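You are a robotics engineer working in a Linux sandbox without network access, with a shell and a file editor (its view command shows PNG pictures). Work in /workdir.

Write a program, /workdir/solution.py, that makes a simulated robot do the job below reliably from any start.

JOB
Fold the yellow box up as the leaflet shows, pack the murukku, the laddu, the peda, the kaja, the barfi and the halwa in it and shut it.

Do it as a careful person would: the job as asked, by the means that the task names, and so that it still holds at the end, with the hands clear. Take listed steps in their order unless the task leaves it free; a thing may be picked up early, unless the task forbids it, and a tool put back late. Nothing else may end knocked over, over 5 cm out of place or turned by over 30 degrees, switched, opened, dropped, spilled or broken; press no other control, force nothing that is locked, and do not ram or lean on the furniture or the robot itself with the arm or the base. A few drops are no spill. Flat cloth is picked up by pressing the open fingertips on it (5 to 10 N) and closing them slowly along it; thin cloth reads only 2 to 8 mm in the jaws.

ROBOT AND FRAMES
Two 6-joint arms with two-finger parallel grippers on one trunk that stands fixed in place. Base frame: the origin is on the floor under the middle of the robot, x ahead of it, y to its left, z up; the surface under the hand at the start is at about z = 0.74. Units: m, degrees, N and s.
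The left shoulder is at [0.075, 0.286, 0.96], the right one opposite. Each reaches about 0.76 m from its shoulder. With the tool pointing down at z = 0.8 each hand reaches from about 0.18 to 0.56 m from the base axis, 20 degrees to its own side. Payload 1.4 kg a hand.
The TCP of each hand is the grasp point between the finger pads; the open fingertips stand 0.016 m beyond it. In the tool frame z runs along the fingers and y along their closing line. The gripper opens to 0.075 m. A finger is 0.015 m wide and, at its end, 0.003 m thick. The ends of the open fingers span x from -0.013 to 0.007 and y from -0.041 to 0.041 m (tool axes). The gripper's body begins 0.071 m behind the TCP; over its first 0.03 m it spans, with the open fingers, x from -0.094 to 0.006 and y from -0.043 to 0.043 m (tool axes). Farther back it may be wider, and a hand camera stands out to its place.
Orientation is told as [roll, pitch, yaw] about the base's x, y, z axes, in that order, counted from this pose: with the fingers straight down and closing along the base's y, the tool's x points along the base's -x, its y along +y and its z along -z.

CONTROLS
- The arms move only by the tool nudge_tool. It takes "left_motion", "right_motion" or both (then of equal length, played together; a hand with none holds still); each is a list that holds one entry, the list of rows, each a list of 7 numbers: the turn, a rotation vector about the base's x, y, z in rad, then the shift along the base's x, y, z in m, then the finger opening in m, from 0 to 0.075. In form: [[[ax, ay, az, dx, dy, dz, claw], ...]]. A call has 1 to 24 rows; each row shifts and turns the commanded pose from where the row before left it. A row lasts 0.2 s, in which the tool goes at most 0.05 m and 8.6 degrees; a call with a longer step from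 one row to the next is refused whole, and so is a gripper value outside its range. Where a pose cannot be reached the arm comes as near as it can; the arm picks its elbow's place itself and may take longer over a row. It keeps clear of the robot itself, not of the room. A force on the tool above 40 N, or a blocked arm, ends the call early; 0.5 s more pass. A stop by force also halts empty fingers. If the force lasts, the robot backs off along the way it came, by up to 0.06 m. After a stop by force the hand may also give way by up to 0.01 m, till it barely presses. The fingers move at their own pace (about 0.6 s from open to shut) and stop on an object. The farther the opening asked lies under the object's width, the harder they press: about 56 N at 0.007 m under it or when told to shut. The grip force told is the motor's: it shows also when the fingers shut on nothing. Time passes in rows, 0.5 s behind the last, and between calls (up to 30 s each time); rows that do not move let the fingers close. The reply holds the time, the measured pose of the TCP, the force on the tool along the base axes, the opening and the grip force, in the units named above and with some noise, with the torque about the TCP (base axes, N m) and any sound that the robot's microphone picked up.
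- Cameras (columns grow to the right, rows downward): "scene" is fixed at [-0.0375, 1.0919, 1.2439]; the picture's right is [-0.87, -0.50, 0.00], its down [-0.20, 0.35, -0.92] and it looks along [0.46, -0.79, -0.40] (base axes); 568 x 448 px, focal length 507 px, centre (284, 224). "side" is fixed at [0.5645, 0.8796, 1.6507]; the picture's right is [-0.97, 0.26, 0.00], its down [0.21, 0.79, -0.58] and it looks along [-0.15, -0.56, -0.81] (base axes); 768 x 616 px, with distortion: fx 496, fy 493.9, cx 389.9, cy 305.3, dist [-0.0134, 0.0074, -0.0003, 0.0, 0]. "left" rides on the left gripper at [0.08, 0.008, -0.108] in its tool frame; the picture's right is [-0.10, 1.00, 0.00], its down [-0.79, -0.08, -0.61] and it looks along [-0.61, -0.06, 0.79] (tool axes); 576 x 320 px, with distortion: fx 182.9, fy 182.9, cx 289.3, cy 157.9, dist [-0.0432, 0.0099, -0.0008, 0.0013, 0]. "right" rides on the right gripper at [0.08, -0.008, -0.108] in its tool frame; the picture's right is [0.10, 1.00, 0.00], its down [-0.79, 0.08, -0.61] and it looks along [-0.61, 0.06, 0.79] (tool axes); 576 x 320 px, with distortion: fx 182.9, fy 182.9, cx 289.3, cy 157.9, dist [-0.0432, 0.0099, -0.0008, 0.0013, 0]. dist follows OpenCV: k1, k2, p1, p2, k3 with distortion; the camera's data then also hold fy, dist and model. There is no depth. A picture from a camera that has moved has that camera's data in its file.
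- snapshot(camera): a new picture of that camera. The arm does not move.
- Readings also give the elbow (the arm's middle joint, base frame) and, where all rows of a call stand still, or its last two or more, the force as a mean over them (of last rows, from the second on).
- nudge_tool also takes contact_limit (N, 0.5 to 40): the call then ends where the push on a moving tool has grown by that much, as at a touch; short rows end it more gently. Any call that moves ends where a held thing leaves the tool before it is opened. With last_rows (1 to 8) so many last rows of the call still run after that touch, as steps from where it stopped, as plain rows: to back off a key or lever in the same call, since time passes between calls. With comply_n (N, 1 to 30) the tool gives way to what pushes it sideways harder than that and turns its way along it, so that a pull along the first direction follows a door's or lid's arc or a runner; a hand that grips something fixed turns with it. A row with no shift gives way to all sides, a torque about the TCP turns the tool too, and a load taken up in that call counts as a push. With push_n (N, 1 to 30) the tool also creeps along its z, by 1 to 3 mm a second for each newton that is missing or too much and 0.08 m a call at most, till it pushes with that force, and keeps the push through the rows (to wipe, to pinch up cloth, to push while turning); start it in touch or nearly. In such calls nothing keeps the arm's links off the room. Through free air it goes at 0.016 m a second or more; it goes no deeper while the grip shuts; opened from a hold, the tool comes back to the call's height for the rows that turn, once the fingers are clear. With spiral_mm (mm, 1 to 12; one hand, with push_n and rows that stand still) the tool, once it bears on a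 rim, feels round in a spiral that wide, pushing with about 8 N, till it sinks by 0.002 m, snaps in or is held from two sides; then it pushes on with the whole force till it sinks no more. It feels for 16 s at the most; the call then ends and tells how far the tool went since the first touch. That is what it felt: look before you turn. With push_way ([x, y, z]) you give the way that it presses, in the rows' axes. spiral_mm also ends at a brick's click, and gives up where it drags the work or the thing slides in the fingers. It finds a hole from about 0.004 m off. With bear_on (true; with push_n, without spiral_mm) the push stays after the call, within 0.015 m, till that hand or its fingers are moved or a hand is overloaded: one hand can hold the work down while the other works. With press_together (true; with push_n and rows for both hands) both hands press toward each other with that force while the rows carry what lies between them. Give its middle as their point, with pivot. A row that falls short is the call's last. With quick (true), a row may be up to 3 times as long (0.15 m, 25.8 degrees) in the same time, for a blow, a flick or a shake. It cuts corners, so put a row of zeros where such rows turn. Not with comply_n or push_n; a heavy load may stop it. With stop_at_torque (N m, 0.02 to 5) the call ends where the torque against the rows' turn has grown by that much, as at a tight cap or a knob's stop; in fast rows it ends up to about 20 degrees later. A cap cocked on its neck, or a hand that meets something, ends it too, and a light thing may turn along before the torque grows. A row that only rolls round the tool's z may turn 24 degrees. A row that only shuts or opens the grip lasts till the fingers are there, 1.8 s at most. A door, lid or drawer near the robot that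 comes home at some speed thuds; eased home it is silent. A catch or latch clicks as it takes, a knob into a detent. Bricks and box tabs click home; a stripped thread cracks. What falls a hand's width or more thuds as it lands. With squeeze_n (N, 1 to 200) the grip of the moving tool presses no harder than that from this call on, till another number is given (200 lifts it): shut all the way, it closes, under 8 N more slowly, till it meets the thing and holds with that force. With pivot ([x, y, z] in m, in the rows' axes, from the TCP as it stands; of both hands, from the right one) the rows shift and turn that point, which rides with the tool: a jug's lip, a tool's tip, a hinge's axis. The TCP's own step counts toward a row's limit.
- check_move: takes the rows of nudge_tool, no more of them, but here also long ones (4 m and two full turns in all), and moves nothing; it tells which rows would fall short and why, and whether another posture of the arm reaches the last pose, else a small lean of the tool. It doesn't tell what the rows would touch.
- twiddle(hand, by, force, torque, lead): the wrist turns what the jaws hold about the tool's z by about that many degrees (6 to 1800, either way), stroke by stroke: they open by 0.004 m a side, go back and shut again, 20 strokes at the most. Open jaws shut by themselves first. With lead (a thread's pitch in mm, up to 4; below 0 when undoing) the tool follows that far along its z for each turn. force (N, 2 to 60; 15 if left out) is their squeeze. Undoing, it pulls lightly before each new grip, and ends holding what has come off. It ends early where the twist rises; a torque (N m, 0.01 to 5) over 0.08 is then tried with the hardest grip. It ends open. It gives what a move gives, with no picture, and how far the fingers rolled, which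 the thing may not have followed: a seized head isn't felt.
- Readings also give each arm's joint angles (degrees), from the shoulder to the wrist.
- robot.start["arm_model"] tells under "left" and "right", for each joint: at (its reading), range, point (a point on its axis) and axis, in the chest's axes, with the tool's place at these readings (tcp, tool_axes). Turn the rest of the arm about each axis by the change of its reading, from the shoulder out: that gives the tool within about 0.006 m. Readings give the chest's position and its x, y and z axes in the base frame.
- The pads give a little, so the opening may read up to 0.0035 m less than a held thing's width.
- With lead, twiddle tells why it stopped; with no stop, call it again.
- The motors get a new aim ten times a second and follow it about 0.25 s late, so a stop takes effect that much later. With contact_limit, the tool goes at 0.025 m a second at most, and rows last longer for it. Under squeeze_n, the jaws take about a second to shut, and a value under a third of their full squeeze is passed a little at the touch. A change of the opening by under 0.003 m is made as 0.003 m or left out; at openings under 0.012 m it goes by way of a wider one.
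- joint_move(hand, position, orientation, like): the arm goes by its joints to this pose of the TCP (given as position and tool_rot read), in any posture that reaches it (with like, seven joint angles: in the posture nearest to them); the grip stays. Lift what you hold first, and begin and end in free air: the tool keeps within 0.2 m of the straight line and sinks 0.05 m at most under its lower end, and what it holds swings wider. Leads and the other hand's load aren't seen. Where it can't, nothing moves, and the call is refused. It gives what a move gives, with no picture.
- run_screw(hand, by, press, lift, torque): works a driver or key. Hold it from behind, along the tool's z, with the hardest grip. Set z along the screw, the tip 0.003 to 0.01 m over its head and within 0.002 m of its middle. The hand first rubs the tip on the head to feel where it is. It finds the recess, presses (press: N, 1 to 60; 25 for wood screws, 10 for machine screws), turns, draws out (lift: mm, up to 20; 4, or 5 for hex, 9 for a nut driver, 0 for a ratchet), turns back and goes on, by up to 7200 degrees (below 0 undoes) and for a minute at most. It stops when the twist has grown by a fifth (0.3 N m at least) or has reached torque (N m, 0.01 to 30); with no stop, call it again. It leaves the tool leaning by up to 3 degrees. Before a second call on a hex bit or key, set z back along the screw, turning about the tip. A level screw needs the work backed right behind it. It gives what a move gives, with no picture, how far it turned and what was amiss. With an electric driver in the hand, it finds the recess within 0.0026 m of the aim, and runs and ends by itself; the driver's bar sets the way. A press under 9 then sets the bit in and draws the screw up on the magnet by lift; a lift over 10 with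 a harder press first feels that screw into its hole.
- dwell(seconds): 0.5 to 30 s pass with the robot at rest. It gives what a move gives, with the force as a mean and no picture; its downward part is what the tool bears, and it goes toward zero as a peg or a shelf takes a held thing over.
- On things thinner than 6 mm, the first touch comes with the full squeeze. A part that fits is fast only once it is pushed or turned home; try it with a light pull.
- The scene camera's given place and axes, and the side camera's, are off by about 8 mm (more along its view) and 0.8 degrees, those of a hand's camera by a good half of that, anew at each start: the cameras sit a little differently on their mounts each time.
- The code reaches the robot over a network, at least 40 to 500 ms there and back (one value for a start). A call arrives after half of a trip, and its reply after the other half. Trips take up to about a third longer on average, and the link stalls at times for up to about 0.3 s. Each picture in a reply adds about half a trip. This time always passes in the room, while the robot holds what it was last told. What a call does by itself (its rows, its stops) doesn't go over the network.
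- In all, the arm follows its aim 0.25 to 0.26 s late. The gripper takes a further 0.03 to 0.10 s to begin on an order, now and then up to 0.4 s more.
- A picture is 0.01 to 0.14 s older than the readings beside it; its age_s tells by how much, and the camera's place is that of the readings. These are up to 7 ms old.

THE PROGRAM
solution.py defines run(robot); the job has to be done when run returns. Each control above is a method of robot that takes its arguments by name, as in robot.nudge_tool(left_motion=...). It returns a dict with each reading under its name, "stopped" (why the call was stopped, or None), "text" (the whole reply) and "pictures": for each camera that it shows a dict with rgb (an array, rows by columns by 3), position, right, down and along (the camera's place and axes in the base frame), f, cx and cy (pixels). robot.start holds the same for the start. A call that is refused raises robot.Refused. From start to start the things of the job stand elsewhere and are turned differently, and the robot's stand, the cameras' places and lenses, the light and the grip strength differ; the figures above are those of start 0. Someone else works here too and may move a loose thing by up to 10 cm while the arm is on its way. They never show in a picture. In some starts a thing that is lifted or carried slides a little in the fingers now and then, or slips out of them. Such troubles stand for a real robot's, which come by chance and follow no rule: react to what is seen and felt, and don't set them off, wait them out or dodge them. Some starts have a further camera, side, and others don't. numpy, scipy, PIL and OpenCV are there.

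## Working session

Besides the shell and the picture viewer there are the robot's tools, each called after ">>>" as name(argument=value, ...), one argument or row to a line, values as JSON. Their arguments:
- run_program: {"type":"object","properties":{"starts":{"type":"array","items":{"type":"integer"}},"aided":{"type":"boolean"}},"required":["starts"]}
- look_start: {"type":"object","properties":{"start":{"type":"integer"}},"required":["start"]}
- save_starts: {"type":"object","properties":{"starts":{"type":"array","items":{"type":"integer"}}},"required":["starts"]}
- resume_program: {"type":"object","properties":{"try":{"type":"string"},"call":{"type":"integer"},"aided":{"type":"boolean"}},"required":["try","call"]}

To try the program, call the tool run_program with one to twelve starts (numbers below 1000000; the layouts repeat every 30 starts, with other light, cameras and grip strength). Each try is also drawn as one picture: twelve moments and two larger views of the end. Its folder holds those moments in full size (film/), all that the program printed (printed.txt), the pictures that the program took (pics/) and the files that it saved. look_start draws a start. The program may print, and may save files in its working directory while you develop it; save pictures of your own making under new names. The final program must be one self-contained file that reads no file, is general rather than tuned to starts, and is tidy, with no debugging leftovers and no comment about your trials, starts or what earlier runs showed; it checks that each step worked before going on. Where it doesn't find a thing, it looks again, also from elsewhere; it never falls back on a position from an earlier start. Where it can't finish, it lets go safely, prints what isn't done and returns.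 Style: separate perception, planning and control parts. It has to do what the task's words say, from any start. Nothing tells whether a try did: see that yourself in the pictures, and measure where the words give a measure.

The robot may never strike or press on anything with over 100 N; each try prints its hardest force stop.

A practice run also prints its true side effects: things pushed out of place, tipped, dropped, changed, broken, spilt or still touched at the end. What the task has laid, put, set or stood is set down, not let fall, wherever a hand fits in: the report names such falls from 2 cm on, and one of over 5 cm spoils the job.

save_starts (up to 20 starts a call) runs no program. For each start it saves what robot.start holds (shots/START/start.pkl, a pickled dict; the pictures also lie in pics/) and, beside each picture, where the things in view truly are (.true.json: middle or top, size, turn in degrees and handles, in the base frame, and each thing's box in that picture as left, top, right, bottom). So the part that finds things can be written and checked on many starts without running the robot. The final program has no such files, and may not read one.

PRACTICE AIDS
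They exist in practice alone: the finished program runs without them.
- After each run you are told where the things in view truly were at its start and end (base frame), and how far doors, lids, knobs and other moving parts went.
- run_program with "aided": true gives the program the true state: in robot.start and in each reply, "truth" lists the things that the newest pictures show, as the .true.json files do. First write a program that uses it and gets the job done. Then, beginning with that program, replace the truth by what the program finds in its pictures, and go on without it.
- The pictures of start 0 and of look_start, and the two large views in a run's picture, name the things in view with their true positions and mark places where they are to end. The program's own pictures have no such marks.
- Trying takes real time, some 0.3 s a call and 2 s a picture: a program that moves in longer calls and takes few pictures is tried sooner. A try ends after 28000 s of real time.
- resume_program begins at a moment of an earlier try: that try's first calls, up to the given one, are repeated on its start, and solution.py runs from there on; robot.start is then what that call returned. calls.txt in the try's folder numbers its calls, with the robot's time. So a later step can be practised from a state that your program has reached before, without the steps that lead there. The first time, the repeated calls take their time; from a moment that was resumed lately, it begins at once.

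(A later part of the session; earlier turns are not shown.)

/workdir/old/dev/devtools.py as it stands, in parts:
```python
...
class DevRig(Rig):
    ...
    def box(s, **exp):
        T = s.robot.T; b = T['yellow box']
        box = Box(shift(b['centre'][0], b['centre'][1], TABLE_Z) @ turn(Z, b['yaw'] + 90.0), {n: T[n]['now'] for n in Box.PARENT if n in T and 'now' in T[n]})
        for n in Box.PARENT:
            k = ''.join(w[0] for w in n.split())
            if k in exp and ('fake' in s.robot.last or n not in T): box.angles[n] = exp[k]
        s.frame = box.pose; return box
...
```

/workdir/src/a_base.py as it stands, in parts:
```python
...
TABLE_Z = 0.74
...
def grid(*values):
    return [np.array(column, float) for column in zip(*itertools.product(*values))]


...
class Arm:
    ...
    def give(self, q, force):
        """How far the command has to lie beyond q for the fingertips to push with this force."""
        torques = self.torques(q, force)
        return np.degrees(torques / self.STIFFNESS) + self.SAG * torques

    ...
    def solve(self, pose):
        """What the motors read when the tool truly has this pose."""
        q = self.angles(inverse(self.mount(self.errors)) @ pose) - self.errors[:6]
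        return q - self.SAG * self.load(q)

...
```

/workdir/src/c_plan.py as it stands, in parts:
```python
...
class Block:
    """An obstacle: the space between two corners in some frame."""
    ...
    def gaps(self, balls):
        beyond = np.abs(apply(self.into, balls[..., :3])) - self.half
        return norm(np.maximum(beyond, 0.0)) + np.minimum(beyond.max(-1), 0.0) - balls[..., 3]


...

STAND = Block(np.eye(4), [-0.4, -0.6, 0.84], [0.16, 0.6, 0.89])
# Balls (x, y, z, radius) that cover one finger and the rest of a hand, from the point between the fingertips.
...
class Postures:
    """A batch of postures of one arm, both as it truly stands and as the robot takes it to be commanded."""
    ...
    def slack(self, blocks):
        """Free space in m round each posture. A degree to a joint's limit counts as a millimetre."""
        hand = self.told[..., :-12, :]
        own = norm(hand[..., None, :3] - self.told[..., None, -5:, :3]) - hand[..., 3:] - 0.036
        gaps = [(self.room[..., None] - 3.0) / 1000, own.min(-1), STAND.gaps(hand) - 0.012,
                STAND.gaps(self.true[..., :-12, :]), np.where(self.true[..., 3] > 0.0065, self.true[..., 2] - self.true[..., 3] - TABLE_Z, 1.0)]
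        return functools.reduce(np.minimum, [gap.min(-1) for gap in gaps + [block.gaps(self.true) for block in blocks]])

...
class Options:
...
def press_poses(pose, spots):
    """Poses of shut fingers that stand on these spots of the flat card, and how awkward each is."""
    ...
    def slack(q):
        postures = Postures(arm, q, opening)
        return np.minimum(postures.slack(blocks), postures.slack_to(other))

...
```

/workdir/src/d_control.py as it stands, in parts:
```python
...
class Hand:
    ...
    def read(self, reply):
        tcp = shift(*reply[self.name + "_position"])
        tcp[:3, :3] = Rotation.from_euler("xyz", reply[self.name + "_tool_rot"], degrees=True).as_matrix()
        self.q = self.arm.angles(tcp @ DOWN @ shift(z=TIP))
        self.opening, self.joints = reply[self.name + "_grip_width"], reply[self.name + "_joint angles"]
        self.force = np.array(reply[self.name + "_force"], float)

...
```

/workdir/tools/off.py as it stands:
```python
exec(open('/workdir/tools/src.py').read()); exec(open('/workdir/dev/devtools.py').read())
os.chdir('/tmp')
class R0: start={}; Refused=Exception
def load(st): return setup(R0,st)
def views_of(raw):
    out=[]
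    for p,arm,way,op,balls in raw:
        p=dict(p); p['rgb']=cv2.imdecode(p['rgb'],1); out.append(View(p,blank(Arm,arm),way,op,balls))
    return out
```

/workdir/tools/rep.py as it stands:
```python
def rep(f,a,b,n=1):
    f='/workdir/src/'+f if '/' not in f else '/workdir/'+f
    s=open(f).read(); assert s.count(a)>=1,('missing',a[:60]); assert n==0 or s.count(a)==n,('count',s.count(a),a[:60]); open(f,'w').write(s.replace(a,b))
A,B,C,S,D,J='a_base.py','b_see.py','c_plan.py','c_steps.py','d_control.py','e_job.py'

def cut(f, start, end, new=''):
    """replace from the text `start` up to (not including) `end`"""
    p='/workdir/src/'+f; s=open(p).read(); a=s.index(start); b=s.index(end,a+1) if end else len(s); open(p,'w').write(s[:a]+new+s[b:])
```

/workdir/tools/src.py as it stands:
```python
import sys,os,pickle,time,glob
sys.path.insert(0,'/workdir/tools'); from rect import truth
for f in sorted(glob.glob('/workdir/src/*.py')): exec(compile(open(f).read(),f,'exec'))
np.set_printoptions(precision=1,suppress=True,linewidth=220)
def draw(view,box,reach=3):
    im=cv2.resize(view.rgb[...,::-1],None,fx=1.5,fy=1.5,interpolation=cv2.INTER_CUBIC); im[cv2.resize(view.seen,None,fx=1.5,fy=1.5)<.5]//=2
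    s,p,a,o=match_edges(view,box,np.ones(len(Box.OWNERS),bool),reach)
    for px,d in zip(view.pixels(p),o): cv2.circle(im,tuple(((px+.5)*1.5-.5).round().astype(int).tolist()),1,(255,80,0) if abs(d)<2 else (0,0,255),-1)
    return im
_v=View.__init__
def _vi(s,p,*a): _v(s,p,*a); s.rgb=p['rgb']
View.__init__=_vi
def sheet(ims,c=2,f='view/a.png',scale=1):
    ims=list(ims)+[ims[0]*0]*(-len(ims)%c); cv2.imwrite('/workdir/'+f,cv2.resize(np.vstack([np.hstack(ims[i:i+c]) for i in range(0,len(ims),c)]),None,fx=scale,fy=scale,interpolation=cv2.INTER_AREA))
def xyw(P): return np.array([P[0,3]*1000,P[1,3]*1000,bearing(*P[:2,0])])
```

```bash
cd /workdir; cat dev/devtools.py | head -170
```

```text
import pickle, sys, time, os, traceback
np.set_printoptions(precision=1, suppress=True, linewidth=220, legacy='1.25')
KEY = {n: ''.join(w[0] for w in n.split()) for n in Box.PANELS}
def fmt(v, d=0): return ','.join(f'{x:.{d}f}'.replace('-0', '0') if abs(x) < .5 and d == 0 else f'{x:.{d}f}' for x in v)
def xyw(P): return np.array([P[0, 3] * 1000, P[1, 3] * 1000, bearing(*P[:2, 0])])
class Spy:
    """wraps the robot: remembers truth, logs"""
    def __init__(s, robot):
        s.r = robot; s.start = robot.start; s.Refused = robot.Refused; s.T = {}; s.now = {}; s.n = 0; s.note(robot.start); s.out = open('log.txt', 'w'); s.last = robot.start; s.shown = {}; s.t0 = time.time()
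    def note(s, r, keep=False):
        if 'truth' in r: s.now = (s.now if keep else {}) | {t['name'].replace('yellow box ', '').replace('lid wing', 'wing').replace('lid flap', 'tuck flap'): t for t in r['truth']}; s.T.update(s.now)
    def say(s, *a): print(*a, file=s.out, flush=True)
    def __getattr__(s, name):
        def call(**kw):
            r = getattr(s.r, name)(**kw); s.n += 1; s.note(r, name == 'snapshot')
            if 't' in r: s.last = r
            return r
        return call
    def pose(s):
        b = s.now.get('yellow box')
        if b: return shift(*b['centre'][:2], TABLE_Z) @ turn(Z, b['yaw'] + 90.0)
        f, k = s.now.get('left side'), s.now.get('right side')
        if f and k: f, k = np.array(f['pivot']), np.array(k['pivot']); return shift(*(f + k)[:2] / 2, TABLE_Z) @ turn(Z, bearing(*(f - k)[:2]) - 90)
    def angles(s):
        b = s.now.get('yellow box'); items = {}
        if b: items['box'] = f"{b['centre'][0]*1000:.0f},{b['centre'][1]*1000:.0f},{b['yaw']+90:.0f}" + (f" t{b['tilt']}" if b['tilt'] else '')
        for n, t in sorted(s.now.items()):
            if 'now' in t: items[n] = f"{KEY.get(n, n)}={round(t['now'])}"
        out = [v for k, v in items.items() if s.shown.get(k, v[:v.find('=')] + '=0') != v]; s.shown.update(items)
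        return '| ' + ' '.join(out)
class DevRig(Rig):
    tag = ''; job = None
    def play(s, rest=1, squeeze=FIRM):
        moving = [h for h in s.hands if h.rows]; tag = s.tag or sys._getframe(1).f_code.co_name; s.tag = ''
        try: Rig.play(s, rest, squeeze)
        except Failure as e: s.robot.say(f'#{s.robot.n} STOP {tag}', str(e)[:200], s.robot.angles()); raise
        I = inverse(s.job.frame); txt = ''
        for h in moving:
            a, b = I @ h.goal(), I @ h.pose()
            txt += f" {h.name[0]} {fmt(a[:3,3]*1000)} e {fmt((b-a)[:3,3]*1000)} F {fmt(I[:3,:3]@h.force)}" + (f" g{h.opening*1000:.0f}" if h.opening > .001 else '')
        s.robot.say(f"#{s.robot.n} {tag}{txt}", s.robot.angles())
    def view(s, hand, reply=None):
        reply = reply or s.robot.snapshot(camera=hand.name); v = Rig.view(s, hand, reply); p = dict(reply['pictures'][hand.name]); p['rgb'] = cv2.imencode('.png', p['rgb'])[1]
        v.raw = (p, copy.copy(hand.arm), hand.way, hand.opening, s.other(hand).postures().true); return v
class DevJob(Job):
    gauge = frame = np.eye(4); trust = False
    def dump(s, kind, views, *more):
        pickle.dump(([v.raw for v in views], s.rig.robot.now, s.truth(), s.gauge, *more), open(f'{kind}{s.rig.robot.n:04d}.pkl', 'wb'))
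    def truth(s):
        P = s.rig.robot.pose(); now = s.rig.robot.now
        return (None if P is None else s.gauge @ P), {n: now[n]['now'] for n in Box.PANELS if n in now and 'now' in now[n]}
    def take_views(s, targets, wish):
        s.seen = Job.take_views(s, targets, wish); return s.seen
    def survey(s):
        Job.survey(s); spy = s.rig.robot; s.frame = s.box.pose
        if 'yellow box' in spy.T:
            spy.now = dict(spy.T); s.gauge = s.box.pose @ inverse(spy.pose()); t = spy.T.get('pink tray')
            spy.say('LOOK box', fmt(xyw(s.box.pose)), 'gauge', fmt(xyw(s.box.pose) - xyw(spy.pose()), 1), 'tray', fmt(xyw(s.tray)), t and fmt((s.tray[:2, 3] - apply(s.gauge, t['centre'])[:2]) * 1000))
        s.save()
    def judge(s, views, found):
        spy = s.rig.robot; P, A = s.truth(); s.dump('look', views, (s.box.pose, s.box.angles), s.doubts); wide, due, shown = find_box.log
        txt = f"#{spy.n} LOOK {'wide ' * wide}{shown.sum():.0f}/{due.sum():.0f}"
        if found:
            e = np.zeros(3) if P is None else xyw(inverse(P) @ found.pose); doubted = [n for d in s.doubts for n in d]
            txt += f" {fmt(xyw(found.pose))} e {fmt(e)} " + ' '.join(f"{KEY[n]}={a:.0f}" + (f"({a - A[n]:+.0f})" if n in A else '') for n, a in found.angles.items() if n in doubted or abs(a - A.get(n, a)) > 4 and n not in FRONT[1:])
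            if not s.trust and (norm(e[:2]) > 6 or abs(e[2]) > 3 or any(abs(found.angles[n] - A[n]) > (14 if n in FRONT[1:] or 'wing' in n or 'tuck' in n else 8) for n in A)):
                txt += ' WRONG'; found = Box(found.pose if P is None else P, found.angles | A)
            s.frame = found.pose
        elif not s.trust and P is not None: txt += ' NONE'; found = Box(P, s.box.angles | A); s.frame = P
        spy.say(txt); return found
    def judge_glance(s, views):
        P, A = s.truth(); s.dump('glance', views, (s.box.pose, s.box.angles))
        s.rig.robot.say(f"#{s.rig.robot.n} {'glance' if s.wary else 'ALARM'}", fmt(box_has_moved.log), '' if P is None else 'true ' + fmt(xyw(inverse(P) @ s.box.pose)))
    def judge_sweets(s, found):
        T = s.rig.robot.now; txt = ''
        if len(found) != 1: s.dump('sweets', s.seen, s.tray, s.sweets())
        for n, (d, p) in found.items():
            txt += f" {n[:3]} {d:.1f}"
            if n in T: txt += f" e {fmt((p[:2, 3] - apply(s.gauge, T[n]['centre'])[:2]) * 1000)}" + ('' if n in ROUND else f",{wrap(bearing(*p[:2, 0]) - T[n]['yaw'], 90 if n == 'barfi' else 180):.0f}")
        s.rig.robot.say(f"#{s.rig.robot.n} SWEETS" + txt)
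    def look(s):
        Job.look(s); s.save()
    def attempt(s, act, failures):
        def wrapped():
            try: act()
            except Failure as e: s.rig.robot.say(f'#{s.rig.robot.n} FAIL', str(e)[:120]); raise
        return Job.attempt(s, wrapped, failures)
    def save(s):
        hands = [{k: v for k, v in h.__dict__.items() if k != 'arm'} | {'arm': h.arm.__dict__} for h in s.rig.hands]
        job = {k: v for k, v in s.__dict__.items() if k not in ('rig', 'planner', 'box', 'seen')}
        pickle.dump((s.rig.robot.n, hands, job, (s.box.pose, s.box.angles), [b.__dict__ for b in s.planner.fixed], s.rig.robot.T), open(f'state{s.rig.robot.n}.pkl', 'wb'))
import copyreg
copyreg.pickle(Arm, lambda a: (dict, (a.__dict__,)))
Arm.__copy__ = lambda a: dict(a.__dict__)
def blank(cls, d): o = cls.__new__(cls); o.__dict__.update(d); return o
def setup(robot, state=None, cls=DevJob):
    global note
    spy = Spy(robot); note = lambda *a: a[0] != 'look' and spy.say('PLAN', *a)
    if not state: rig = DevRig(spy); job = cls(rig)
    else:
        spy.n, hands, fields, box, fixed, T = pickle.load(open('/workdir/runs/' + state, 'rb')); spy.T = T | spy.T
        rig = blank(DevRig, {'robot': spy, 'hands': [blank(Hand, h | {'variety': 0.0, 'arm': blank(Arm, h['arm'])}) for h in hands]})
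        job = cls(rig); job.__dict__.update(fields); job.box = Box(*box); job.planner.furnish(job.tray); job.planner.fixed = [blank(Block, b) for b in fixed]
    rig.job = job; return job, rig
def whole(robot, state=None, trust=False, upto=99, cls=DevJob, most=1500):
    job, rig = setup(robot, state, cls); job.trust = trust; spy = rig.robot
    for task, act, goal in ([('find', job.survey, None)] * (not state) + job.steps()[:upto]):
        try: job.achieve(act, goal); spy.say(f"#{spy.n} DONE {task} t={spy.last['t']:.0f} real={time.time() - spy.t0:.0f} cpu={time.process_time():.0f}")
        except Failure as e: spy.say('GAVE UP', task, e); print('GAVE UP', task, e); rig.retreat(); break
        except Exception: spy.say('CRASH', traceback.format_exc()[-700:]); print('CRASH', task); return job
        if spy.n > most: break
    with contextlib.suppress(Failure): rig.bring({h: h.parked() for h in rig.hands}, job.planner.blocks(job.box))
    return job
```

```bash
cd /workdir; grep -B3 -m1 "^#300" runs/066_start4/log.txt; ls runs/066_start4/state*; cat > /tmp/g.py <<'E'
exec(open('/workdir/tools/off.py').read())
for st,uv,k,n,N in (('066_start6/state99.pkl',(-0.04,-0.025),237,3,18),('066_start4/state299.pkl',(-0.06,-0.02),None,8,15)):
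    job,rig=load(st); h=rig.hands[1]
    poses,c=press_poses(job.box.pose,[uv])
    ks=[k//n] if k else [int(sys.argv[1])//8]
    for k in ks:
        pose=poses[k]; q=h.arm.solve(pose)
        print(st,[g[k] for g in grid((0, 15, 30, 42), (-40, -27, -14, 0, 14, 27, 40), (-100, -65, -30, 0, 30, 65, 100))],'q',q,'err',h.arm.errors[:6],h.arm.errors[6:9]*1000)
        for F in (0,7,N*.66,N):
            P=Postures(h.arm,q,0.0,-F*Z); g=STAND.gaps(P.told); i=g.argmin()
            print(' F',F,'stand gap',round(g.min()*1000),i,P.told[i]*1000,'cmd',q+h.arm.give(q,-F*Z), 'slack',P.slack([])*1000)
E
python3 /tmp/g.py $(grep -B3 -m1 "^#300" runs/066_start4/log.txt | grep -o " r[0-9]*:" | tail -1 | tr -dc 0-9)
```

```text
#297 bring r -40,-7,139 e 2,-1,-1 F 2,3,0 | 
#299 LOOK 341/375 369,183,0 e 0,-1,-1 ls=76(-1) lbe=2(-80)
PLAN fold the left back ear l15:-2.02 r576:0.94 gap 50
#300 bring l 129,133,67 e 2,4,1 F -3,0,0 | 
runs/066_start4/state100.pkl
runs/066_start4/state152.pkl
runs/066_start4/state167.pkl
runs/066_start4/state187.pkl
runs/066_start4/state205.pkl
runs/066_start4/state226.pkl
runs/066_start4/state238.pkl
runs/066_start4/state258.pkl
runs/066_start4/state279.pkl
runs/066_start4/state299.pkl
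runs/066_start4/state319.pkl
runs/066_start4/state32.pkl
runs/066_start4/state337.pkl
runs/066_start4/state356.pkl
runs/066_start4/state371.pkl
runs/066_start4/state390.pkl
runs/066_start4/state400.pkl
runs/066_start4/state410.pkl
runs/066_start4/state420.pkl
runs/066_start4/state44.pkl
runs/066_start4/state452.pkl
runs/066_start4/state471.pkl
runs/066_start4/state481.pkl
runs/066_start4/state493.pkl
runs/066_start4/state507.pkl
runs/066_start4/state570.pkl
runs/066_start4/state591.pkl
runs/066_start4/state602.pkl
runs/066_start4/state620.pkl
runs/066_start4/state629.pkl
066_start6/state99.pkl [15.0, 14.0, -30.0] q [59.  52.6 80.8 24.7 98.5 88.7] err [-0.3  0.2  0.1  1.7 -1.8  4.8] [ 3.9 -6.4 -1.5]
 F 0 stand gap 26 63 [  70.5 -283.   960.    44. ] cmd [59.  52.6 80.8 24.7 98.5 88.7] slack 19.3142007164985
 F 7 stand gap 22 49 [201.3 172.9 831.2  20. ] cmd [59.  55.3 82.3 27.9 99.1 88.1] slack 10.218375342484668
 F 11.88 stand gap 25 49 [193.6 159.  810.4  20. ] cmd [59.  57.1 83.3 30.1 99.5 87.6] slack 12.727532311759985
 F 18 stand gap 26 63 [  70.5 -283.   960.    44. ] cmd [ 59.   59.4  84.6  32.8 100.   87. ] slack 26.262447555229784
066_start4/state299.pkl [15.0, 0.0, -30.0] q [ 62.1  62.1  59.   51.2 104.2  93. ] err [-0.2  0.1  0.1 -0.2 -1.5 -1.6] [ 1.4 -2.9  0.2]
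 F 0 stand gap 21 49 [201.4 215.1 857.8  20. ] cmd [ 62.1  62.1  59.   51.2 104.2  93. ] slack 9.432105654338358
 F 7 stand gap 16 49 [194.5 202.3 829.2  20. ] cmd [ 62.1  64.7  60.4  52.4 104.1  92.7] slack 4.177369062076372
 F 9.9 stand gap 18 49 [191.4 196.6 817.8  20. ] cmd [ 62.1  65.7  60.9  52.9 104.1  92.6] slack 6.498445760506143
 F 15 stand gap 26 63 [  69.2 -282.3  960.2   44. ] cmd [ 62.1  67.6  61.9  53.8 104.   92.4] slack 16.93288432120315
```

```bash
cd /workdir; cat src/b_see.py | sed -n 1,235p
```

```text
# ======================================================================== perception

# Colours as log(red / green) and log(blue / green).
TINTS = [("table", -0.09, -0.11), ("tray", 0.28, -0.02), ("tray", 0.42, 0.0), ("white", 0.0, -0.05), ("cream", 0.09, -0.29),
         ("red", 0.78, -0.25), ("brown", 0.31, -0.62), ("brown", 0.34, -0.88), ("brown", 0.44, -0.7),
         ("card", 0.14, -0.72), ("card", 0.19, -0.92), ("card", 0.25, -1.2)]
# For each sweet: its colour, and how square it is from above and from the side (2 is round).
LOOKS = {"murukku": (0.31, -0.64, 2, 2), "laddu": (0.33, -0.9, 2, 2), "peda": (0.09, -0.3, 2, 3),
         "kaja": (0.39, -0.6, 3, 5), "barfi": (0.02, -0.1, 8, 12), "halwa": (0.82, -0.33, 8, 6)}
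CELL = 0.004                    # width of the cells into which the table top is divided
STAND_EDGE = (0.16, 0.84)       # x and z of the lower front edge of the robot's stand
WOBBLE = np.array([0.0007] * 3 + [0.17] * 3)    # how far a camera may be off its calibrated pose


def told_pose(picture):
    pose = shift(*picture["position"])
    pose[:3, :3] = Rotation.from_matrix(np.array([picture["right"], picture["down"], picture["along"]], float).T).as_matrix()
    return pose


def table_cells(height):
    x, y = np.mgrid[0.2:0.85:CELL, -0.6:0.75:CELL]
    return np.dstack([x, y, np.full(x.shape, height)])


def twist(first, second):
    """The small motion between two poses, as a shift and a turn (rad) about the base's origin."""
    motion = second @ inverse(first)
    return np.concatenate([motion[..., :3, 3], motion[..., [2, 0, 1], [1, 2, 0]]], -1)


def twists(function, values, spreads):
    """How the pose that a function gives moves when each value changes by its spread."""
    return twist(function(values), np.array([function(values + 1e-4 * step) for step in np.diag(spreads)])) / 1e-4


class View:
    """A picture of a hand's camera. Balls (x, y, z, radius) cover what the other arm hides."""

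    def __init__(self, picture, arm, way, opening, balls):
        self.arm, self.way = arm, way
        self.q = arm.angles(told_pose(picture) @ inverse(arm.eye))
        self.focal, self.centre = np.array([picture["f"], picture["fy"]]), np.array([picture["cx"], picture["cy"]]) - 0.5
        self.distortion = np.array(picture["dist"], float)
        self.wobble = np.zeros(6)
        self.settle()
        red, green, blue = cv2.split(cv2.GaussianBlur(np.asarray(picture["rgb"], np.float32), (0, 0), 0.8) + 4.0)
        self.tint = np.log(np.dstack([red / green, blue / green]))
        self.seen = self.unhidden(opening, balls)
        self.tint -= self.cast()
        self.chroma = red - blue
        self.yellow = np.where(self.tint[..., 1] < -0.48, 1.0, -1.0) * self.seen
        disc = cv2.getStructuringElement(cv2.MORPH_ELLIPSE, (9, 9))
        self.grooves = cv2.morphologyEx(np.log(np.maximum(self.chroma, 4.0)), cv2.MORPH_BLACKHAT, disc)
        self.grooves *= cv2.morphologyEx(self.yellow, cv2.MORPH_CLOSE, disc) > 0.0

    def camera(self, errors, wobble):
        return self.arm.camera(self.q, self.way, errors) @ shift(*wobble[:3]) @ turn_by(wobble[3:])

    def settle(self):
        self.pose = self.camera(self.arm.errors, self.wobble)

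    def cast(self):
        """The picture's colour cast, judged by the table top."""
        cells = table_cells(TABLE_Z)[:130:3, 40:-40:3]
        cells = cells[self.sample(self.seen, cells) > 0.0]
        casts = np.transpose([self.sample(self.tint[..., k], cells) for k in range(2)]) - TINTS[0][1:]
        casts = casts[norm(casts) < 0.22]
        return np.median(casts, 0) if len(casts) > 60 else 0.0

    def unhidden(self, opening, balls):
        mask = np.ones(self.tint.shape[:2], np.uint8)
        finger = np.array([(0.004, 0, 0.002), (-0.01, 0, 0.002), (0.006, 0.022, -0.076), (0.006, 0, -0.076), (-0.09, 0, -0.071),
                           (-0.09, 0.02, -0.076)]) + opening / 2 * Y
        palm = np.transpose(grid((0.006, -0.05), (-0.046, 0.046), (-0.073, -0.136)))
        for part in (finger, finger * [1, -1, 1], palm):
            cv2.fillConvexPoly(mask, cv2.convexHull(self.pixels(apply(self.arm.pose(self.q, self.way), part)).astype(np.int32)), 0)
        for ball in balls[apply(inverse(self.pose), balls[:, :3])[:, 2] > 0.02]:
            rim = ball[:3] + (ball[3] + 0.008) * unit(np.transpose(grid(*[(-1, 0, 1)] * 3)))
            cv2.fillConvexPoly(mask, cv2.convexHull(self.pixels(rim).astype(np.int32)), 0)
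        return cv2.erode(mask, np.ones((13, 13), np.uint8), borderValue=0).astype(np.float32)

    def pixels(self, points):
        local = (points - self.pose[:3, 3]) @ self.pose[:3, :3]
        x, y = np.moveaxis(local[..., :2] / np.maximum(local[..., 2:], 0.2 * norm(local)[..., None]), -1, 0)
        (k1, k2, p1, p2, k3), square = self.distortion, np.minimum(x * x + y * y, 4.0)
        gain = 1.0 + square * (k1 + square * (k2 + square * k3))
        return self.centre + self.focal * np.stack([x * gain + 2 * p1 * x * y + p2 * (square + 2 * x * x),
                                                    y * gain + 2 * p2 * x * y + p1 * (square + 2 * y * y)], -1)

    def point(self, pixel, height):
        """What a pixel shows if it lies at that height."""
        flat = cv2.undistortPoints(((pixel - self.centre) / self.focal).reshape(1, 1, 2), np.eye(3), self.distortion)
        ray = self.pose[:3, :3] @ np.r_[flat.ravel(), 1.0]
        return self.pose[:3, 3] + ray * (height - self.pose[2, 3]) / min(ray[2], -1e-3)

    def sample(self, image, points, order=0):
        return map_coordinates(image, np.moveaxis(self.pixels(points)[..., ::-1], -1, 0), order=order)

    def labels(self):
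        return cdist(self.tint.reshape(-1, 2), [tint[1:] for tint in TINTS]).argmin(1).reshape(self.seen.shape)

    def coloured(self, *colours):
        return np.array([tint[0] in colours for tint in TINTS], np.uint8)[self.labels] * (self.seen > 0.0)

    def cover(self, box):
        """The pixels that the box would cover."""
        mask = np.zeros_like(self.seen)
        for name in Box.PANELS:
            cv2.fillPoly(mask, [(8 * self.pixels(box.corners(name))).astype(np.int32)], 1.0, shift=3)
        return mask

    def outlines(self, box, chosen):
        """Edge samples on the panels' near faces, their ways out, a pixel's step across them, and which face upward."""
        points, outward, normals = box.edges(chosen)
        rays = points - self.pose[:3, 3]
        across = unit(cross(rays, cross(outward, normals)))
        across *= (np.sign((across * outward).sum(-1)) * norm(rays) / self.focal[0])[..., None]
        rims = (outward[..., 2] > 0.6) & box.rims()[chosen]
        return points - CARD / 2 * np.sign((normals * rays).sum(-1))[..., None] * normals, points, outward, across, rims


def evidence(view, box, chosen, slack):
    """For each edge sample: 1 where the picture shows it within so many pixels, -1 where it shows no card."""
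    faces, middles, outward, across, rims = view.outlines(box, chosen)
    inside = view.sample(view.yellow, faces - slack * norm(across)[..., None] * outward)
    shown = (inside > 0.0) & (view.sample(view.yellow, faces + (slack + 1.0) * across) < 0.0)
    if rims.any():
        grooves = cv2.dilate(view.grooves, np.ones((int(slack) // 2 * 2 + 1,) * 2, np.uint8))
        shown = np.maximum(shown, rims * np.clip(view.sample(grooves, middles) / 0.3, 0.0, 1.5))
    return shown - 1.0 * (inside < 0.0)


def match_edges(view, box, chosen, reach):
    """Look for the box's outline and rims within so many pixels.

    Gives the samples that should show, their places, a pixel's step across them and how many steps off they
    were found (nan if not at all).
    """
    faces, middles, _, across, rims = view.outlines(box, chosen)
    outer = view.sample(view.cover(box), faces + 4.0 * across) == 0
    rise = (STAND_EDGE[1] - faces[:, 2]) / (view.pose[2, 3] - faces[:, 2])
    clear = faces[:, 0] + rise.clip(0.0, 1.0) * (view.pose[0, 3] - faces[:, 0]) > STAND_EDGE[0] + 0.015
    rims &= ~box.hides(middles, view.pose[:3, 3])
    used = (outer | rims) & clear & (view.sample(view.seen, faces + 4.0 * across) * view.sample(view.seen, faces - 3.0 * across) > 0.0)
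    points, across, outer = np.where(outer[:, None], faces, middles)[used], across[used], outer[used]
    steps = np.arange(-reach - 3.0, reach + 4.1, 0.5)
    lines = points[:, None] + steps[:, None] * across[:, None]
    yellow, chroma, grooves = view.sample(view.yellow, lines), view.sample(view.chroma, lines, 1), view.sample(view.grooves, lines, 1)
    response = np.where(outer[:, None], (chroma[:, 4:-10] - chroma[:, 8:-6]) / 8.0, grooves[:, 6:-8] / 0.15)
    valid = ~outer[:, None] | (yellow[:, 2:-12] > 0.0) & (yellow[:, 14:] < 0.0)
    before, middle, after = response[:, :-2], response[:, 1:-1], response[:, 2:]
    peaks = valid[:, 1:-1] & (middle > 1.0) & (middle >= before) & (middle > after)
    best = np.arange(len(points)), (peaks * middle * np.exp(-(steps[7:-9] / reach) ** 2)).argmax(1)
    offsets = (steps[7:-9] + 0.25 * (before - after) / np.minimum(before + after - 2 * middle, -1e-6))[best]
    return np.flatnonzero(chosen)[used], points, across, np.where(peaks[best], offsets, np.nan)


def fit_box(views, box, spreads, reaches, chosen=None, calibrate=False):
    """Fit the box's pose, the hinges that are given a spread and, if asked, the arms' errors to the pictures.

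    Gives the box and, for each edge sample, how often it should have shown and how often it did.
    """
    chosen = np.ones(len(Box.OWNERS), bool) if chosen is None else chosen
    arms = list(dict.fromkeys(view.arm for view in views)) if calibrate else []
    scale, start = np.r_[0.03, 0.03, 10.0, list(spreads.values())], box
    moved = np.transpose([np.ones(len(chosen))] * 3 + [Box.moved_by((name,)) for name in spreads])
    state = np.concatenate([0.0 * scale] + [(arm.errors - Arm.ERROR_MEAN) / Arm.ERROR_SPREAD for arm in arms]
                           + [view.wobble / WOBBLE for view in views])
    own, *slots = np.split(np.arange(len(state)), np.cumsum([len(scale)] + [17] * len(arms) + [6] * (len(views) - 1)))
    slots, sways = dict(zip(arms + views, slots)), {}
    for view in views:
        sways[view] = np.zeros((len(state), 6))
        sways[view][slots[view]] = twists(functools.partial(view.camera, view.arm.errors), view.wobble, WOBBLE)
        if calibrate:
            sways[view][slots[view.arm]] = twists(functools.partial(view.camera, wobble=view.wobble), view.arm.errors, Arm.ERROR_SPREAD)
    for reach in reaches:
        motions = np.r_[twists(lambda move: shift(*move[:2]) @ box.pose @ turn(Z, move[2]), np.zeros(3), scale[:3]),
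                        np.reshape([twists(lambda angle: box.frame(name, angle[0]), np.zeros(1), [spread]) for name, spread in spreads.items()], (-1, 6))]
        slopes, misses, due, shown = [], [], np.zeros(len(chosen)), np.zeros(len(chosen))
        for view in views:
            samples, points, across, offsets = match_edges(view, box, chosen, reach)
            pulls = np.c_[across, cross(points, across)] / norm(across)[:, None] ** 2
            slope = -pulls @ sways[view].T
            slope[:, own] = pulls @ motions.T * moved[samples]
            slopes.append(slope[np.isfinite(offsets)])
            misses.append(offsets[np.isfinite(offsets)])
            due[samples] += 1
            shown[samples] += np.abs(offsets) < 2.0
        slopes, misses, noise = np.concatenate(slopes), np.concatenate(misses), max(0.5, reach / 6)
        step = np.zeros(len(state))
        for width in (4.0, 3.0, 2.0, 1.0, 1.0, 1.0):
            weighted = slopes.T / (1.0 + ((misses - slopes @ step) / (noise * width)) ** 2) / (2.0 * noise) ** 2
            step = np.linalg.solve(weighted @ slopes + np.eye(len(state)), weighted @ misses - state)
        state = state + step
        x, y, yaw, *folds = state[own] * scale
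        box = Box(shift(x, y) @ start.pose @ turn(Z, yaw), start.angles | {name: start.angles[name] + fold for name, fold in zip(spreads, folds)})
        for arm in arms:
            arm.errors = Arm.ERROR_MEAN + Arm.ERROR_SPREAD * state[slots[arm]]
        for view in views:
            view.wobble = WOBBLE * state[slots[view]]
            view.settle()
    return box, due, shown


def search_box(views, box, chosen, reach):
    """The box's pose on a coarse grid round the one given that fits the pictures best."""
    chosen = chosen & (np.arange(len(chosen)) % 6 == 0)
    for step, count, slack in ((0.02, int(reach / 0.02), 12.0), (0.007, 3, 5.0)):
        x, y, yaw = grid(*[step * np.arange(-count, count + 1)] * 2, 350.0 * step * np.arange(-4, 5))
        poses = shift(x, y) @ box.pose @ turn(Z, yaw)
        box = box.at(poses[sum(evidence(view, box.at(poses), chosen, slack).sum(1) for view in views).argmax()])
    return box


def search_angles(views, box, doubt):
    """The box with that row of a doubt's angles which fits the pictures best, in its edges and in its area."""
    telling = Box.moved_by(doubt) & (Box.SAMPLES[:, 1] > 0.01)
    boxes = [box.folded(dict(zip(doubt, row))) for row in zip(*doubt.values())]
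    edges = sum(evidence(view, box.folded(doubt), telling, slack).sum(1) for view in views for slack in (2.0, 5.0))
    areas = np.array([sum(np.vdot(view.yellow, view.cover(shape)) for view in views) for shape in boxes])
    return boxes[(edges + areas / 60.0).argmax()]


def find_box(views, box, doubts):
    """Find the box near where it should be, or else anywhere about. Gives None if the pictures don't fit.

    Each doubt gives, for some hinges, rows of angles that they may have.
    """
    doubted = [name for doubt in doubts for name in doubt]
    sure = ~Box.moved_by(doubted)
    best, top = None, 0.55
    for wide in (False, True):
        found = fit_box(views, search_box(views, box, sure, 0.12) if wide else box, {}, (12, 8, 5, 3), sure)[0]
```

```bash
cd /workdir; sed -n '/^class Box/,$p' src/a_base.py; for s in 3 4 5 6 7 8 11 12 13 14 15; do grep LOOK runs/066_start$s/log.txt | grep -E "\([+-]([89]|[0-9]{2,3})\)" | sed "s/^/$s /" | cut -c1-170; done; cat tools/looks.py
```

```text
class Box:
    """The box as a tree of flat panels: where it lies and how far each hinge is folded."""

    PANELS = list(pattern())
    PARENT = {name: panel[0] for name, panel in pattern().items()}
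    FLAT = {name: shift(u / 1000, v / 1000, CARD / 2) @ turn(Z, way) for name, (_, u, v, way, _) in pattern().items()}
    OUTLINE = {name: np.array(panel[4]) / 1000 for name, panel in pattern().items()}
    SAMPLES = edge_samples()
    OWNERS = SAMPLES[:, 0].astype(int)
    LATCHED = {"front wall": 90.0, "wall top": 82.0, "inner wall": 98.0, "left front ear": 90.0, "right front ear": 90.0}

    def __init__(self, pose, angles=None):
        self.pose = pose
        self.angles = dict.fromkeys(self.PANELS, 0.0) | (angles or {})

    def folded(self, angles):
        return Box(self.pose, self.angles | angles)

    def at(self, pose):
        return Box(pose, self.angles)

    @classmethod
    def hangs_on(cls, name, hinges):
        return name is not None and (name in hinges or cls.hangs_on(cls.PARENT[name], hinges))

    @classmethod
    def moved_by(cls, hinges):
        """Which of the edge samples these hinges move."""
        return np.array([cls.hangs_on(name, hinges) for name in cls.PANELS])[cls.OWNERS]

    def frame(self, name, angle=None):
        """A panel's pose, if need be at other angles of its own hinge."""
        parent = self.PARENT[name]
        if parent is None:
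            return self.pose @ self.FLAT[name]
        angle = self.angles[name] if angle is None else angle
        return self.frame(parent) @ (inverse(self.FLAT[parent]) @ self.FLAT[name]) @ turn(-Y, angle)

    def frames(self):
        return np.stack(np.broadcast_arrays(*map(self.frame, self.PANELS)), -3)

    def edges(self, chosen=slice(None)):
        """The edge samples' places, their ways out of their panels, and the panels' normals."""
        frames, (_, r, t, out_r, out_t) = self.frames()[..., self.OWNERS[chosen], :3, :], self.SAMPLES[chosen].T[..., None]
        return frames[..., 3] + r * frames[..., 0] + t * frames[..., 1], out_r * frames[..., 0] + out_t * frames[..., 1], frames[..., 2]

    def rims(self):
        """Which of the edge samples belong to the sides, or to ears that no other panel covers."""
        covered = [f"{hand} {end} ear" for end, roof in (("front", "wall top"), ("back", "lid")) for hand in HANDS if np.min(self.angles[roof]) > 50.0]
        return self.moved_by(("left side", "right side")) & ~self.moved_by(covered)

    def held(self):
        """The angles of those hinges that other panels keep in place."""
        held = self.LATCHED if self.angles["front wall"] > 84.0 and self.angles["inner wall"] > 85.0 else {}
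        if self.angles["back wall"] + self.angles["lid"] > 138.0:
            held = held | {"back wall": 89.5} | {hand + " wing": 89.0 for hand in HANDS if self.angles[hand + " wing"] > 80.0}
        return held | ({"tuck flap": 90.0} if self.angles["lid"] > 80.0 else {})

    def hides(self, points, eye):
        """Whether the lid or its flap lies between the eye and each of these points."""
        hidden = np.zeros(len(points), bool)
        for name in ("lid", "tuck flap"):
            near, far = (apply(inverse(self.frame(name)), ends) for ends in (eye, points))
            crossings = (near + (far - near) * (abs(near[2]) / (abs(near[2]) + np.abs(far[:, 2:]))))[:, :2]
            hidden |= (near[2] * far[:, 2] < 0.0) & ((crossings > self.OUTLINE[name].min(0)) & (crossings < self.OUTLINE[name].max(0))).all(1)
        return hidden

    def corners(self, name):
        return apply(self.frame(name), np.pad(self.OUTLINE[name], ((0, 0), (0, 1))))

    def holds(self, pose):
        """Whether a sweet at this pose lies on the floor, inside the walls."""
        return (np.abs(inverse(self.pose) @ pose)[:2, 3] < (0.076, 0.086)).all()


# Length, width and height of the sweets, in the order of packing.
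SWEETS = {"murukku": (0.050, 0.050, 0.017), "laddu": (0.037, 0.037, 0.034), "peda": (0.042, 0.042, 0.018),
          "kaja": (0.038, 0.029, 0.019), "barfi": (0.040, 0.040, 0.018), "halwa": (0.044, 0.030, 0.020)}
ROUND = ("murukku", "laddu", "peda")
TRAY = np.array([0.28, 0.20, 0.014])
TRAY_Z = TABLE_Z + 0.004    # the tray's floor


4 #299 LOOK 341/375 369,183,0 e 0,-1,-1 ls=76(-1) lbe=2(-80)
4 #319 LOOK 340/371 360,170,2 e 1,-1,0 ls=76(-1) lbe=2(-80)
4 #337 LOOK 340/372 360,169,2 e 0,-1,0 ls=77(-1) lbe=2(-89)
4 #356 LOOK 338/375 360,170,2 e 0,-1,0 ls=74(-1) lbe=2(-94)
4 #371 LOOK 256/323 380,178,0 e -1,0,0 ls=79(-11) lbe=2(-74)
4 #390 LOOK 299/348 381,179,0 e 0,0,0 ls=76(-0) lbe=110(+10)
4 #400 LOOK 364/394 446,173,-2 e 0,-2,-1 ls=91(-1) lbe=109(+10) rs=91(+0)
4 #410 LOOK 369/413 452,167,-4 e 2,-2,0 fw=21(+0) ls=90(-1) lbe=109(+10) rs=92(+1)
4 #420 LOOK 368/401 446,176,-2 e 0,-1,0 ls=91(-1) lbe=109(+10) rs=91(+0)
6 #328 LOOK 309/364 358,213,3 e 0,1,0 ls=-0(-0) lfe=0(+0) lbe=-1(-1) rfe=-36(-8)
6 #356 LOOK 298/337 357,220,2 e 0,0,0 ls=-0(-0) lfe=1(+1) lbe=-1(-1) rfe=-36(-8)
8 #349 LOOK wide 328/458 452,78,37 e 0,0,0 fw=28(+1) wt=0(-48) iw=52(+50) lbe=87(+4) rs=91(+20) rfe=101(+19)
8 #359 LOOK 391/470 451,40,-3 e 0,0,0 ls=90(-2) lbe=87(+4) rs=89(-0) rfe=100(+12)
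11 #371 LOOK 335/431 368,124,-1 e -4,-1,0 ls=89(-2) lbe=1(-90)
11 #391 LOOK 220/259 367,122,1 e -1,-2,0 bw=40 l=19(+1) lbe=1(-90) rbe=83(-5)
11 #415 LOOK 220/262 343,98,-1 e -1,0,0 bw=34(-2) l=20(+2) lbe=1(-90) lw=54(-1) rbe=83(-5) rw=53(-1)
11 #429 LOOK 216/259 347,101,0 e -1,0,0 bw=36 l=17(+0) tf=61(-3) lbe=1(-89) rbe=83(-5)
11 #510 LOOK 293/350 352,107,-1 e -4,0,0 lbe=1(-87) rbe=82(-6)
12 #374 LOOK 371/439 447,40,0 e -2,0,0 lbe=91(-1) rbe=67(-16)
12 #559 LOOK wide 246/388 322,-2,-5 e -3,0,0 bw=33 l=18 tf=62 lbe=87(-5) lw=89(+33) rw=89
12 #606 LOOK wide 290/427 299,-1,-6 e -2,0,0 bw=18 l=7 tf=63 lbe=87(-5) lw=85(+28) rbe=85(-7) rw=86
12 #642 LOOK 282/470 346,1,1 e -3,1,-1 ls=91(-0) rs=88(-4) rbe=84(-8)
13 #366 LOOK 434/519 367,25,-1 e -5,1,-1 rs=90(-1) rbe=85(-10)
13 #387 LOOK 252/284 368,28,0 e -3,0,-1 bw=42 l=20(-1) lbe=82(-6) rbe=87(-8)
14 #192 LOOK 379/424 419,25,-2 e 0,2,1 rs=80(-1) rfe=117(+26)
14 #212 LOOK 339/396 420,24,-2 e 1,1,1 ls=81(-1) lfe=84(-2) rfe=117(+26)
14 #224 LOOK 341/383 371,17,-1 e 1,0,0 rfe=117(+26)
14 #244 LOOK 355/406 371,17,-1 e 1,1,0 rs=76(-1) rfe=117(+26) rbe=88(-1)
14 #264 LOOK 316/371 371,17,-1 e 0,0,0 ls=76(-2) lbe=82(-0) rfe=117(+26)
14 #280 LOOK 320/376 371,17,-1 e 0,0,0 ls=76(-1) lbe=92(-1) rfe=117(+26)
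14 #291 LOOK 363/424 447,15,-1 e 1,1,1 ls=90(-1) rs=91(-0) rfe=118(+26)
14 #301 LOOK 403/463 449,-7,3 e 1,1,0 fw=-0(-0) ls=89(-2) rs=91(-0) rfe=118(+32)
14 #308 LOOK 341/387 448,-7,3 e -1,0,0 rfe=118(+32)
14 #318 LOOK 346/410 444,-12,4 e 1,1,1 fw=-0(-0) ls=90(-2) rs=87(-0) rfe=118(+57)
14 #325 LOOK 338/396 443,-12,4 e 1,1,1 rfe=118(+57)
14 #335 LOOK 324/388 438,-18,5 e 1,-1,1 fw=0(+0) ls=89(-2) rs=85(-1) rfe=118(+60)
14 #342 LOOK 340/398 437,-18,5 e 0,0,1 rfe=118(+60)
14 #352 LOOK 359/430 447,11,0 e 0,1,0 ls=90(-1) rs=91(-0) rfe=118(+59)
14 #362 LOOK 364/423 444,10,0 e 1,2,0 fw=0(+0) ls=90(-2) rs=87(-0) rfe=118(+61)
14 #369 LOOK 344/394 443,9,0 e 0,1,0 rfe=118(+62)
14 #379 LOOK 327/395 439,6,1 e 1,0,1 fw=0(+0) ls=89(-2) rs=85(-2) rfe=118(+62)
14 #386 LOOK 336/388 438,6,1 e 0,0,0 rfe=117(+62)
14 #396 LOOK 390/455 421,8,-1 e 1,0,1 fw=-0(-0) ls=90(-1) rs=87(+1) rfe=117(+61)
14 #403 LOOK 362/420 420,8,-1 e 1,0,1 rfe=116(+61)
14 #413 LOOK 370/429 446,-1,12 e 1,1,1 ls=90(-1) rs=91(-0) rfe=116(+61)
14 #423 LOOK 340/395 444,14,-4 e 0,0,0 ls=90(-1) rs=92(+0) rfe=116(+60) rbe=84(-4)
14 #433 LOOK 403/465 431,16,-4 e 1,0,1 fw=-0(-0) ls=90(-2) rs=89(-0) rfe=116(+61)
14 #440 LOOK 340/390 431,16,-4 e 0,1,1 rfe=116(+61)
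15 #508 LOOK 460/558 456,36,0 e -1,0,0 fw=50(-1) wt=27(-23) iw=47(+32)
15 #529 LOOK 500/577 456,37,0 e -1,1,0 fw=51(-1) wt=32(-18) iw=39(+24)
15 #550 LOOK 478/543 457,37,-1 e 0,1,0 fw=51(-1) wt=25(-25) iw=49(+33)
15 #571 LOOK 467/533 456,37,-1 e -1,1,0 fw=49(-3) wt=62(+12) iw=9(-9)
15 #805 LOOK wide 343/578 318,-5,-2 e -4,-1,-1 bw=90 l=88 tf=90(+28) lw=89(+32) rw=89(+34)
15 #823 LOOK 222/358 319,-3,-1 e -3,0,0 bw=19 l=6(-14) tf=63(+1) lbe=84(-5) lw=86(+29) rbe=87(-4) rw=86(+31)
15 #832 LOOK 194/277 321,-4,-1 e -2,0,0 bw=27 l=13(-7) tf=64(+2) lbe=84(-5) lw=58(+1) rw=87(+31)
"""looks.py pattern... : re-run find_box on saved looks, print errors vs truth (only the bad unless V=1)"""
import os; os.environ["OMP_NUM_THREADS"]=os.environ["OPENBLAS_NUM_THREADS"]="1"
exec(open('/workdir/tools/off.py').read())
os.environ['OMP_NUM_THREADS']='1'
def one(f):
    raw,now,(P,A),gauge,(pose,angles),doubts=pickle.load(open(f,'rb')); views=views_of(raw)
    found=find_box(views,Box(pose,angles),doubts); wide,due,shown=find_box.log; doubted=[n for d in doubts for n in d]
    txt=f"{f[14:-4]} {'wide '*wide}{shown.sum():.0f}/{due.sum():.0f}"
    if not found: return txt+' NONE',True,{}
    e=np.zeros(3) if P is None else xyw(inverse(P)@found.pose); err={n:found.angles[n]-A[n] for n in A}
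    bad=norm(e[:2])>4 or any(abs(v)>(14 if n in FRONT[1:] else 8 if 'wing' in n or 'tuck' in n else 4.5) for n,v in err.items())
    return txt+f" e {fmt(e)} "+' '.join(f"{KEY[n]}={found.angles[n]:.0f}({v:+.0f})" for n,v in err.items() if n in doubted or abs(v)>4),bad,{n:v for n,v in err.items() if n in doubted}
if __name__=='__main__':
    import multiprocessing as mp
    fs=[f for p in sys.argv[1:] for f in sorted(glob.glob('/workdir/runs/'+(p if 'look' in p else p+'*/look')+'*.pkl'))]
    cv2.setNumThreads(0)
    with mp.Pool(2) as pool: R=pool.map(one,fs)
    for t,bad,_ in R:
        if bad or os.environ.get('V'): print(t)
    print(len(R),'looks',sum(b for _,b,_ in R),'bad;',' '.join(f"{KEY[n]} {np.median(v):+.1f}/{np.median(np.abs(v)):.1f}" for n in Box.PANELS for v in [[e[n] for _,_,e in R if n in e]] if v))
```

```bash
cd /workdir
python3 - <<'E'
exec(open('/workdir/tools/rep.py').read())
rep(C,'STAND = Block(np.eye(4), [-0.4, -0.6, 0.84], [0.16, 0.6, 0.89])','STAND = Block(np.eye(4), [-0.4, -0.6, TABLE_Z], [0.16, 0.6, 0.89])')
rep(C,'STAND.gaps(hand) - 0.012','STAND.gaps(hand) - 0.016')
E
sed -n 235,262p src/b_see.py; cat tools/show.py; head -20 src/a_base.py; python3 tools/show.py 066_start4/look0299 truth
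```

```text
        found = fit_box(views, search_box(views, box, sure, 0.12) if wide else box, {}, (12, 8, 5, 3), sure)[0]
        for doubt in doubts:
            found = search_angles(views, found, doubt)
        spreads = {name: 6.0 if name in doubted else 2.0 for name, angle in box.angles.items()
                   if (name in doubted or angle > 8.0) and name not in found.held()}
        found, due, shown = fit_box(views, found.folded(found.held()), spreads, (6, 4, 3, 3))
        if best is None: find_box.log = (wide, due, shown)  # DEV
        if shown.sum() > top * max(due.sum(), 70.0):
            find_box.log = (wide, due, shown)  # DEV
            best, top = found, shown.sum() / due.sum() + 0.02
        if top > 0.82:
            break
    return best


def box_has_moved(views, box):
    """Whether pictures from close by speak against the box's pose."""
    found, due, shown = fit_box(views, box, {}, (12, 8, 5, 3))
    box_has_moved.log = (due.sum(), shown.sum(), norm(found.corners("floor") - box.corners("floor")).max() * 1000)  # DEV
    return due.sum() > 30 and (shown.sum() < 0.35 * due.sum() or norm(found.corners("floor") - box.corners("floor")).max() > 0.008)


def find_blank(views, box):
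    """Find the flat blank and calibrate the arms on it. Gives the box and the share of its outline that fits."""
    box = search_box(views, box, Box.moved_by(("floor",)), 0.2)
    box, due, shown = fit_box(views, box, {}, (30, 24, 16, 10, 6, 4, 3, 3), calibrate=True)
    return box, shown.sum() / max(due.sum(), 100.0)

"""show.py run/lookNNNN [truth] : draws the views with the fit"""
exec(open('/workdir/tools/off.py').read())
ims=[]
for a in sys.argv[1:]:
    if a=='truth': continue
    raw,now,(P,A),gauge,(pose,angles),*doubts=pickle.load(open('/workdir/runs/'+a+'.pkl','rb')); views=views_of(raw)
    found=Box(P if P is not None else pose,angles|A) if 'truth' in sys.argv or not doubts else find_box(views,Box(pose,angles),doubts[0]) or Box(pose,angles)
    for v in views:
        im=draw(v,found); c=(v.pixels(found.pose[:3,3]+.02*Z)*1.5).astype(int); x=int(np.clip(c[0]-230,0,864-460)); y=int(np.clip(c[1]-190,0,480-350)); ims.append(im[y:y+350,x:x+460])
sheet(ims,scale=1.15)
"""Fold the yellow snack box, pack the six sweets into it and shut it."""
import collections
import contextlib
import copy
import functools
import itertools

import cv2
import numpy as np
from scipy.ndimage import map_coordinates
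from scipy.optimize import linear_sum_assignment
from scipy.spatial.distance import cdist
from scipy.spatial.transform import Rotation

# ======================================================================== geometry and models
# Poses are 4 x 4 matrices, lengths are in m and angles in degrees. Leading axes hold batches.

X, Y, Z = np.eye(3)
HANDS = ("left", "right")
TABLE_Z = 0.74
```

View /workdir/view/a.png

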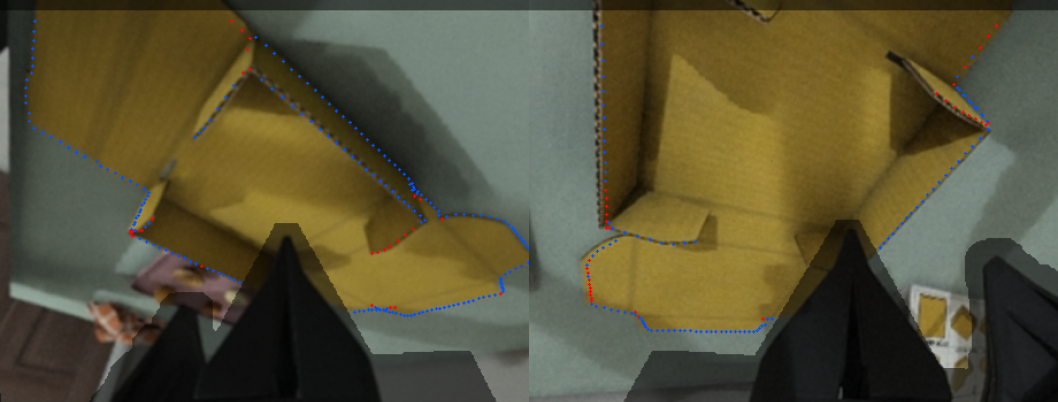

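```bash
cd /workdir; python3 tools/show.py 066_start14/look0192 066_start11/look0371 066_start12/look0374
```

```text
(no output)
```

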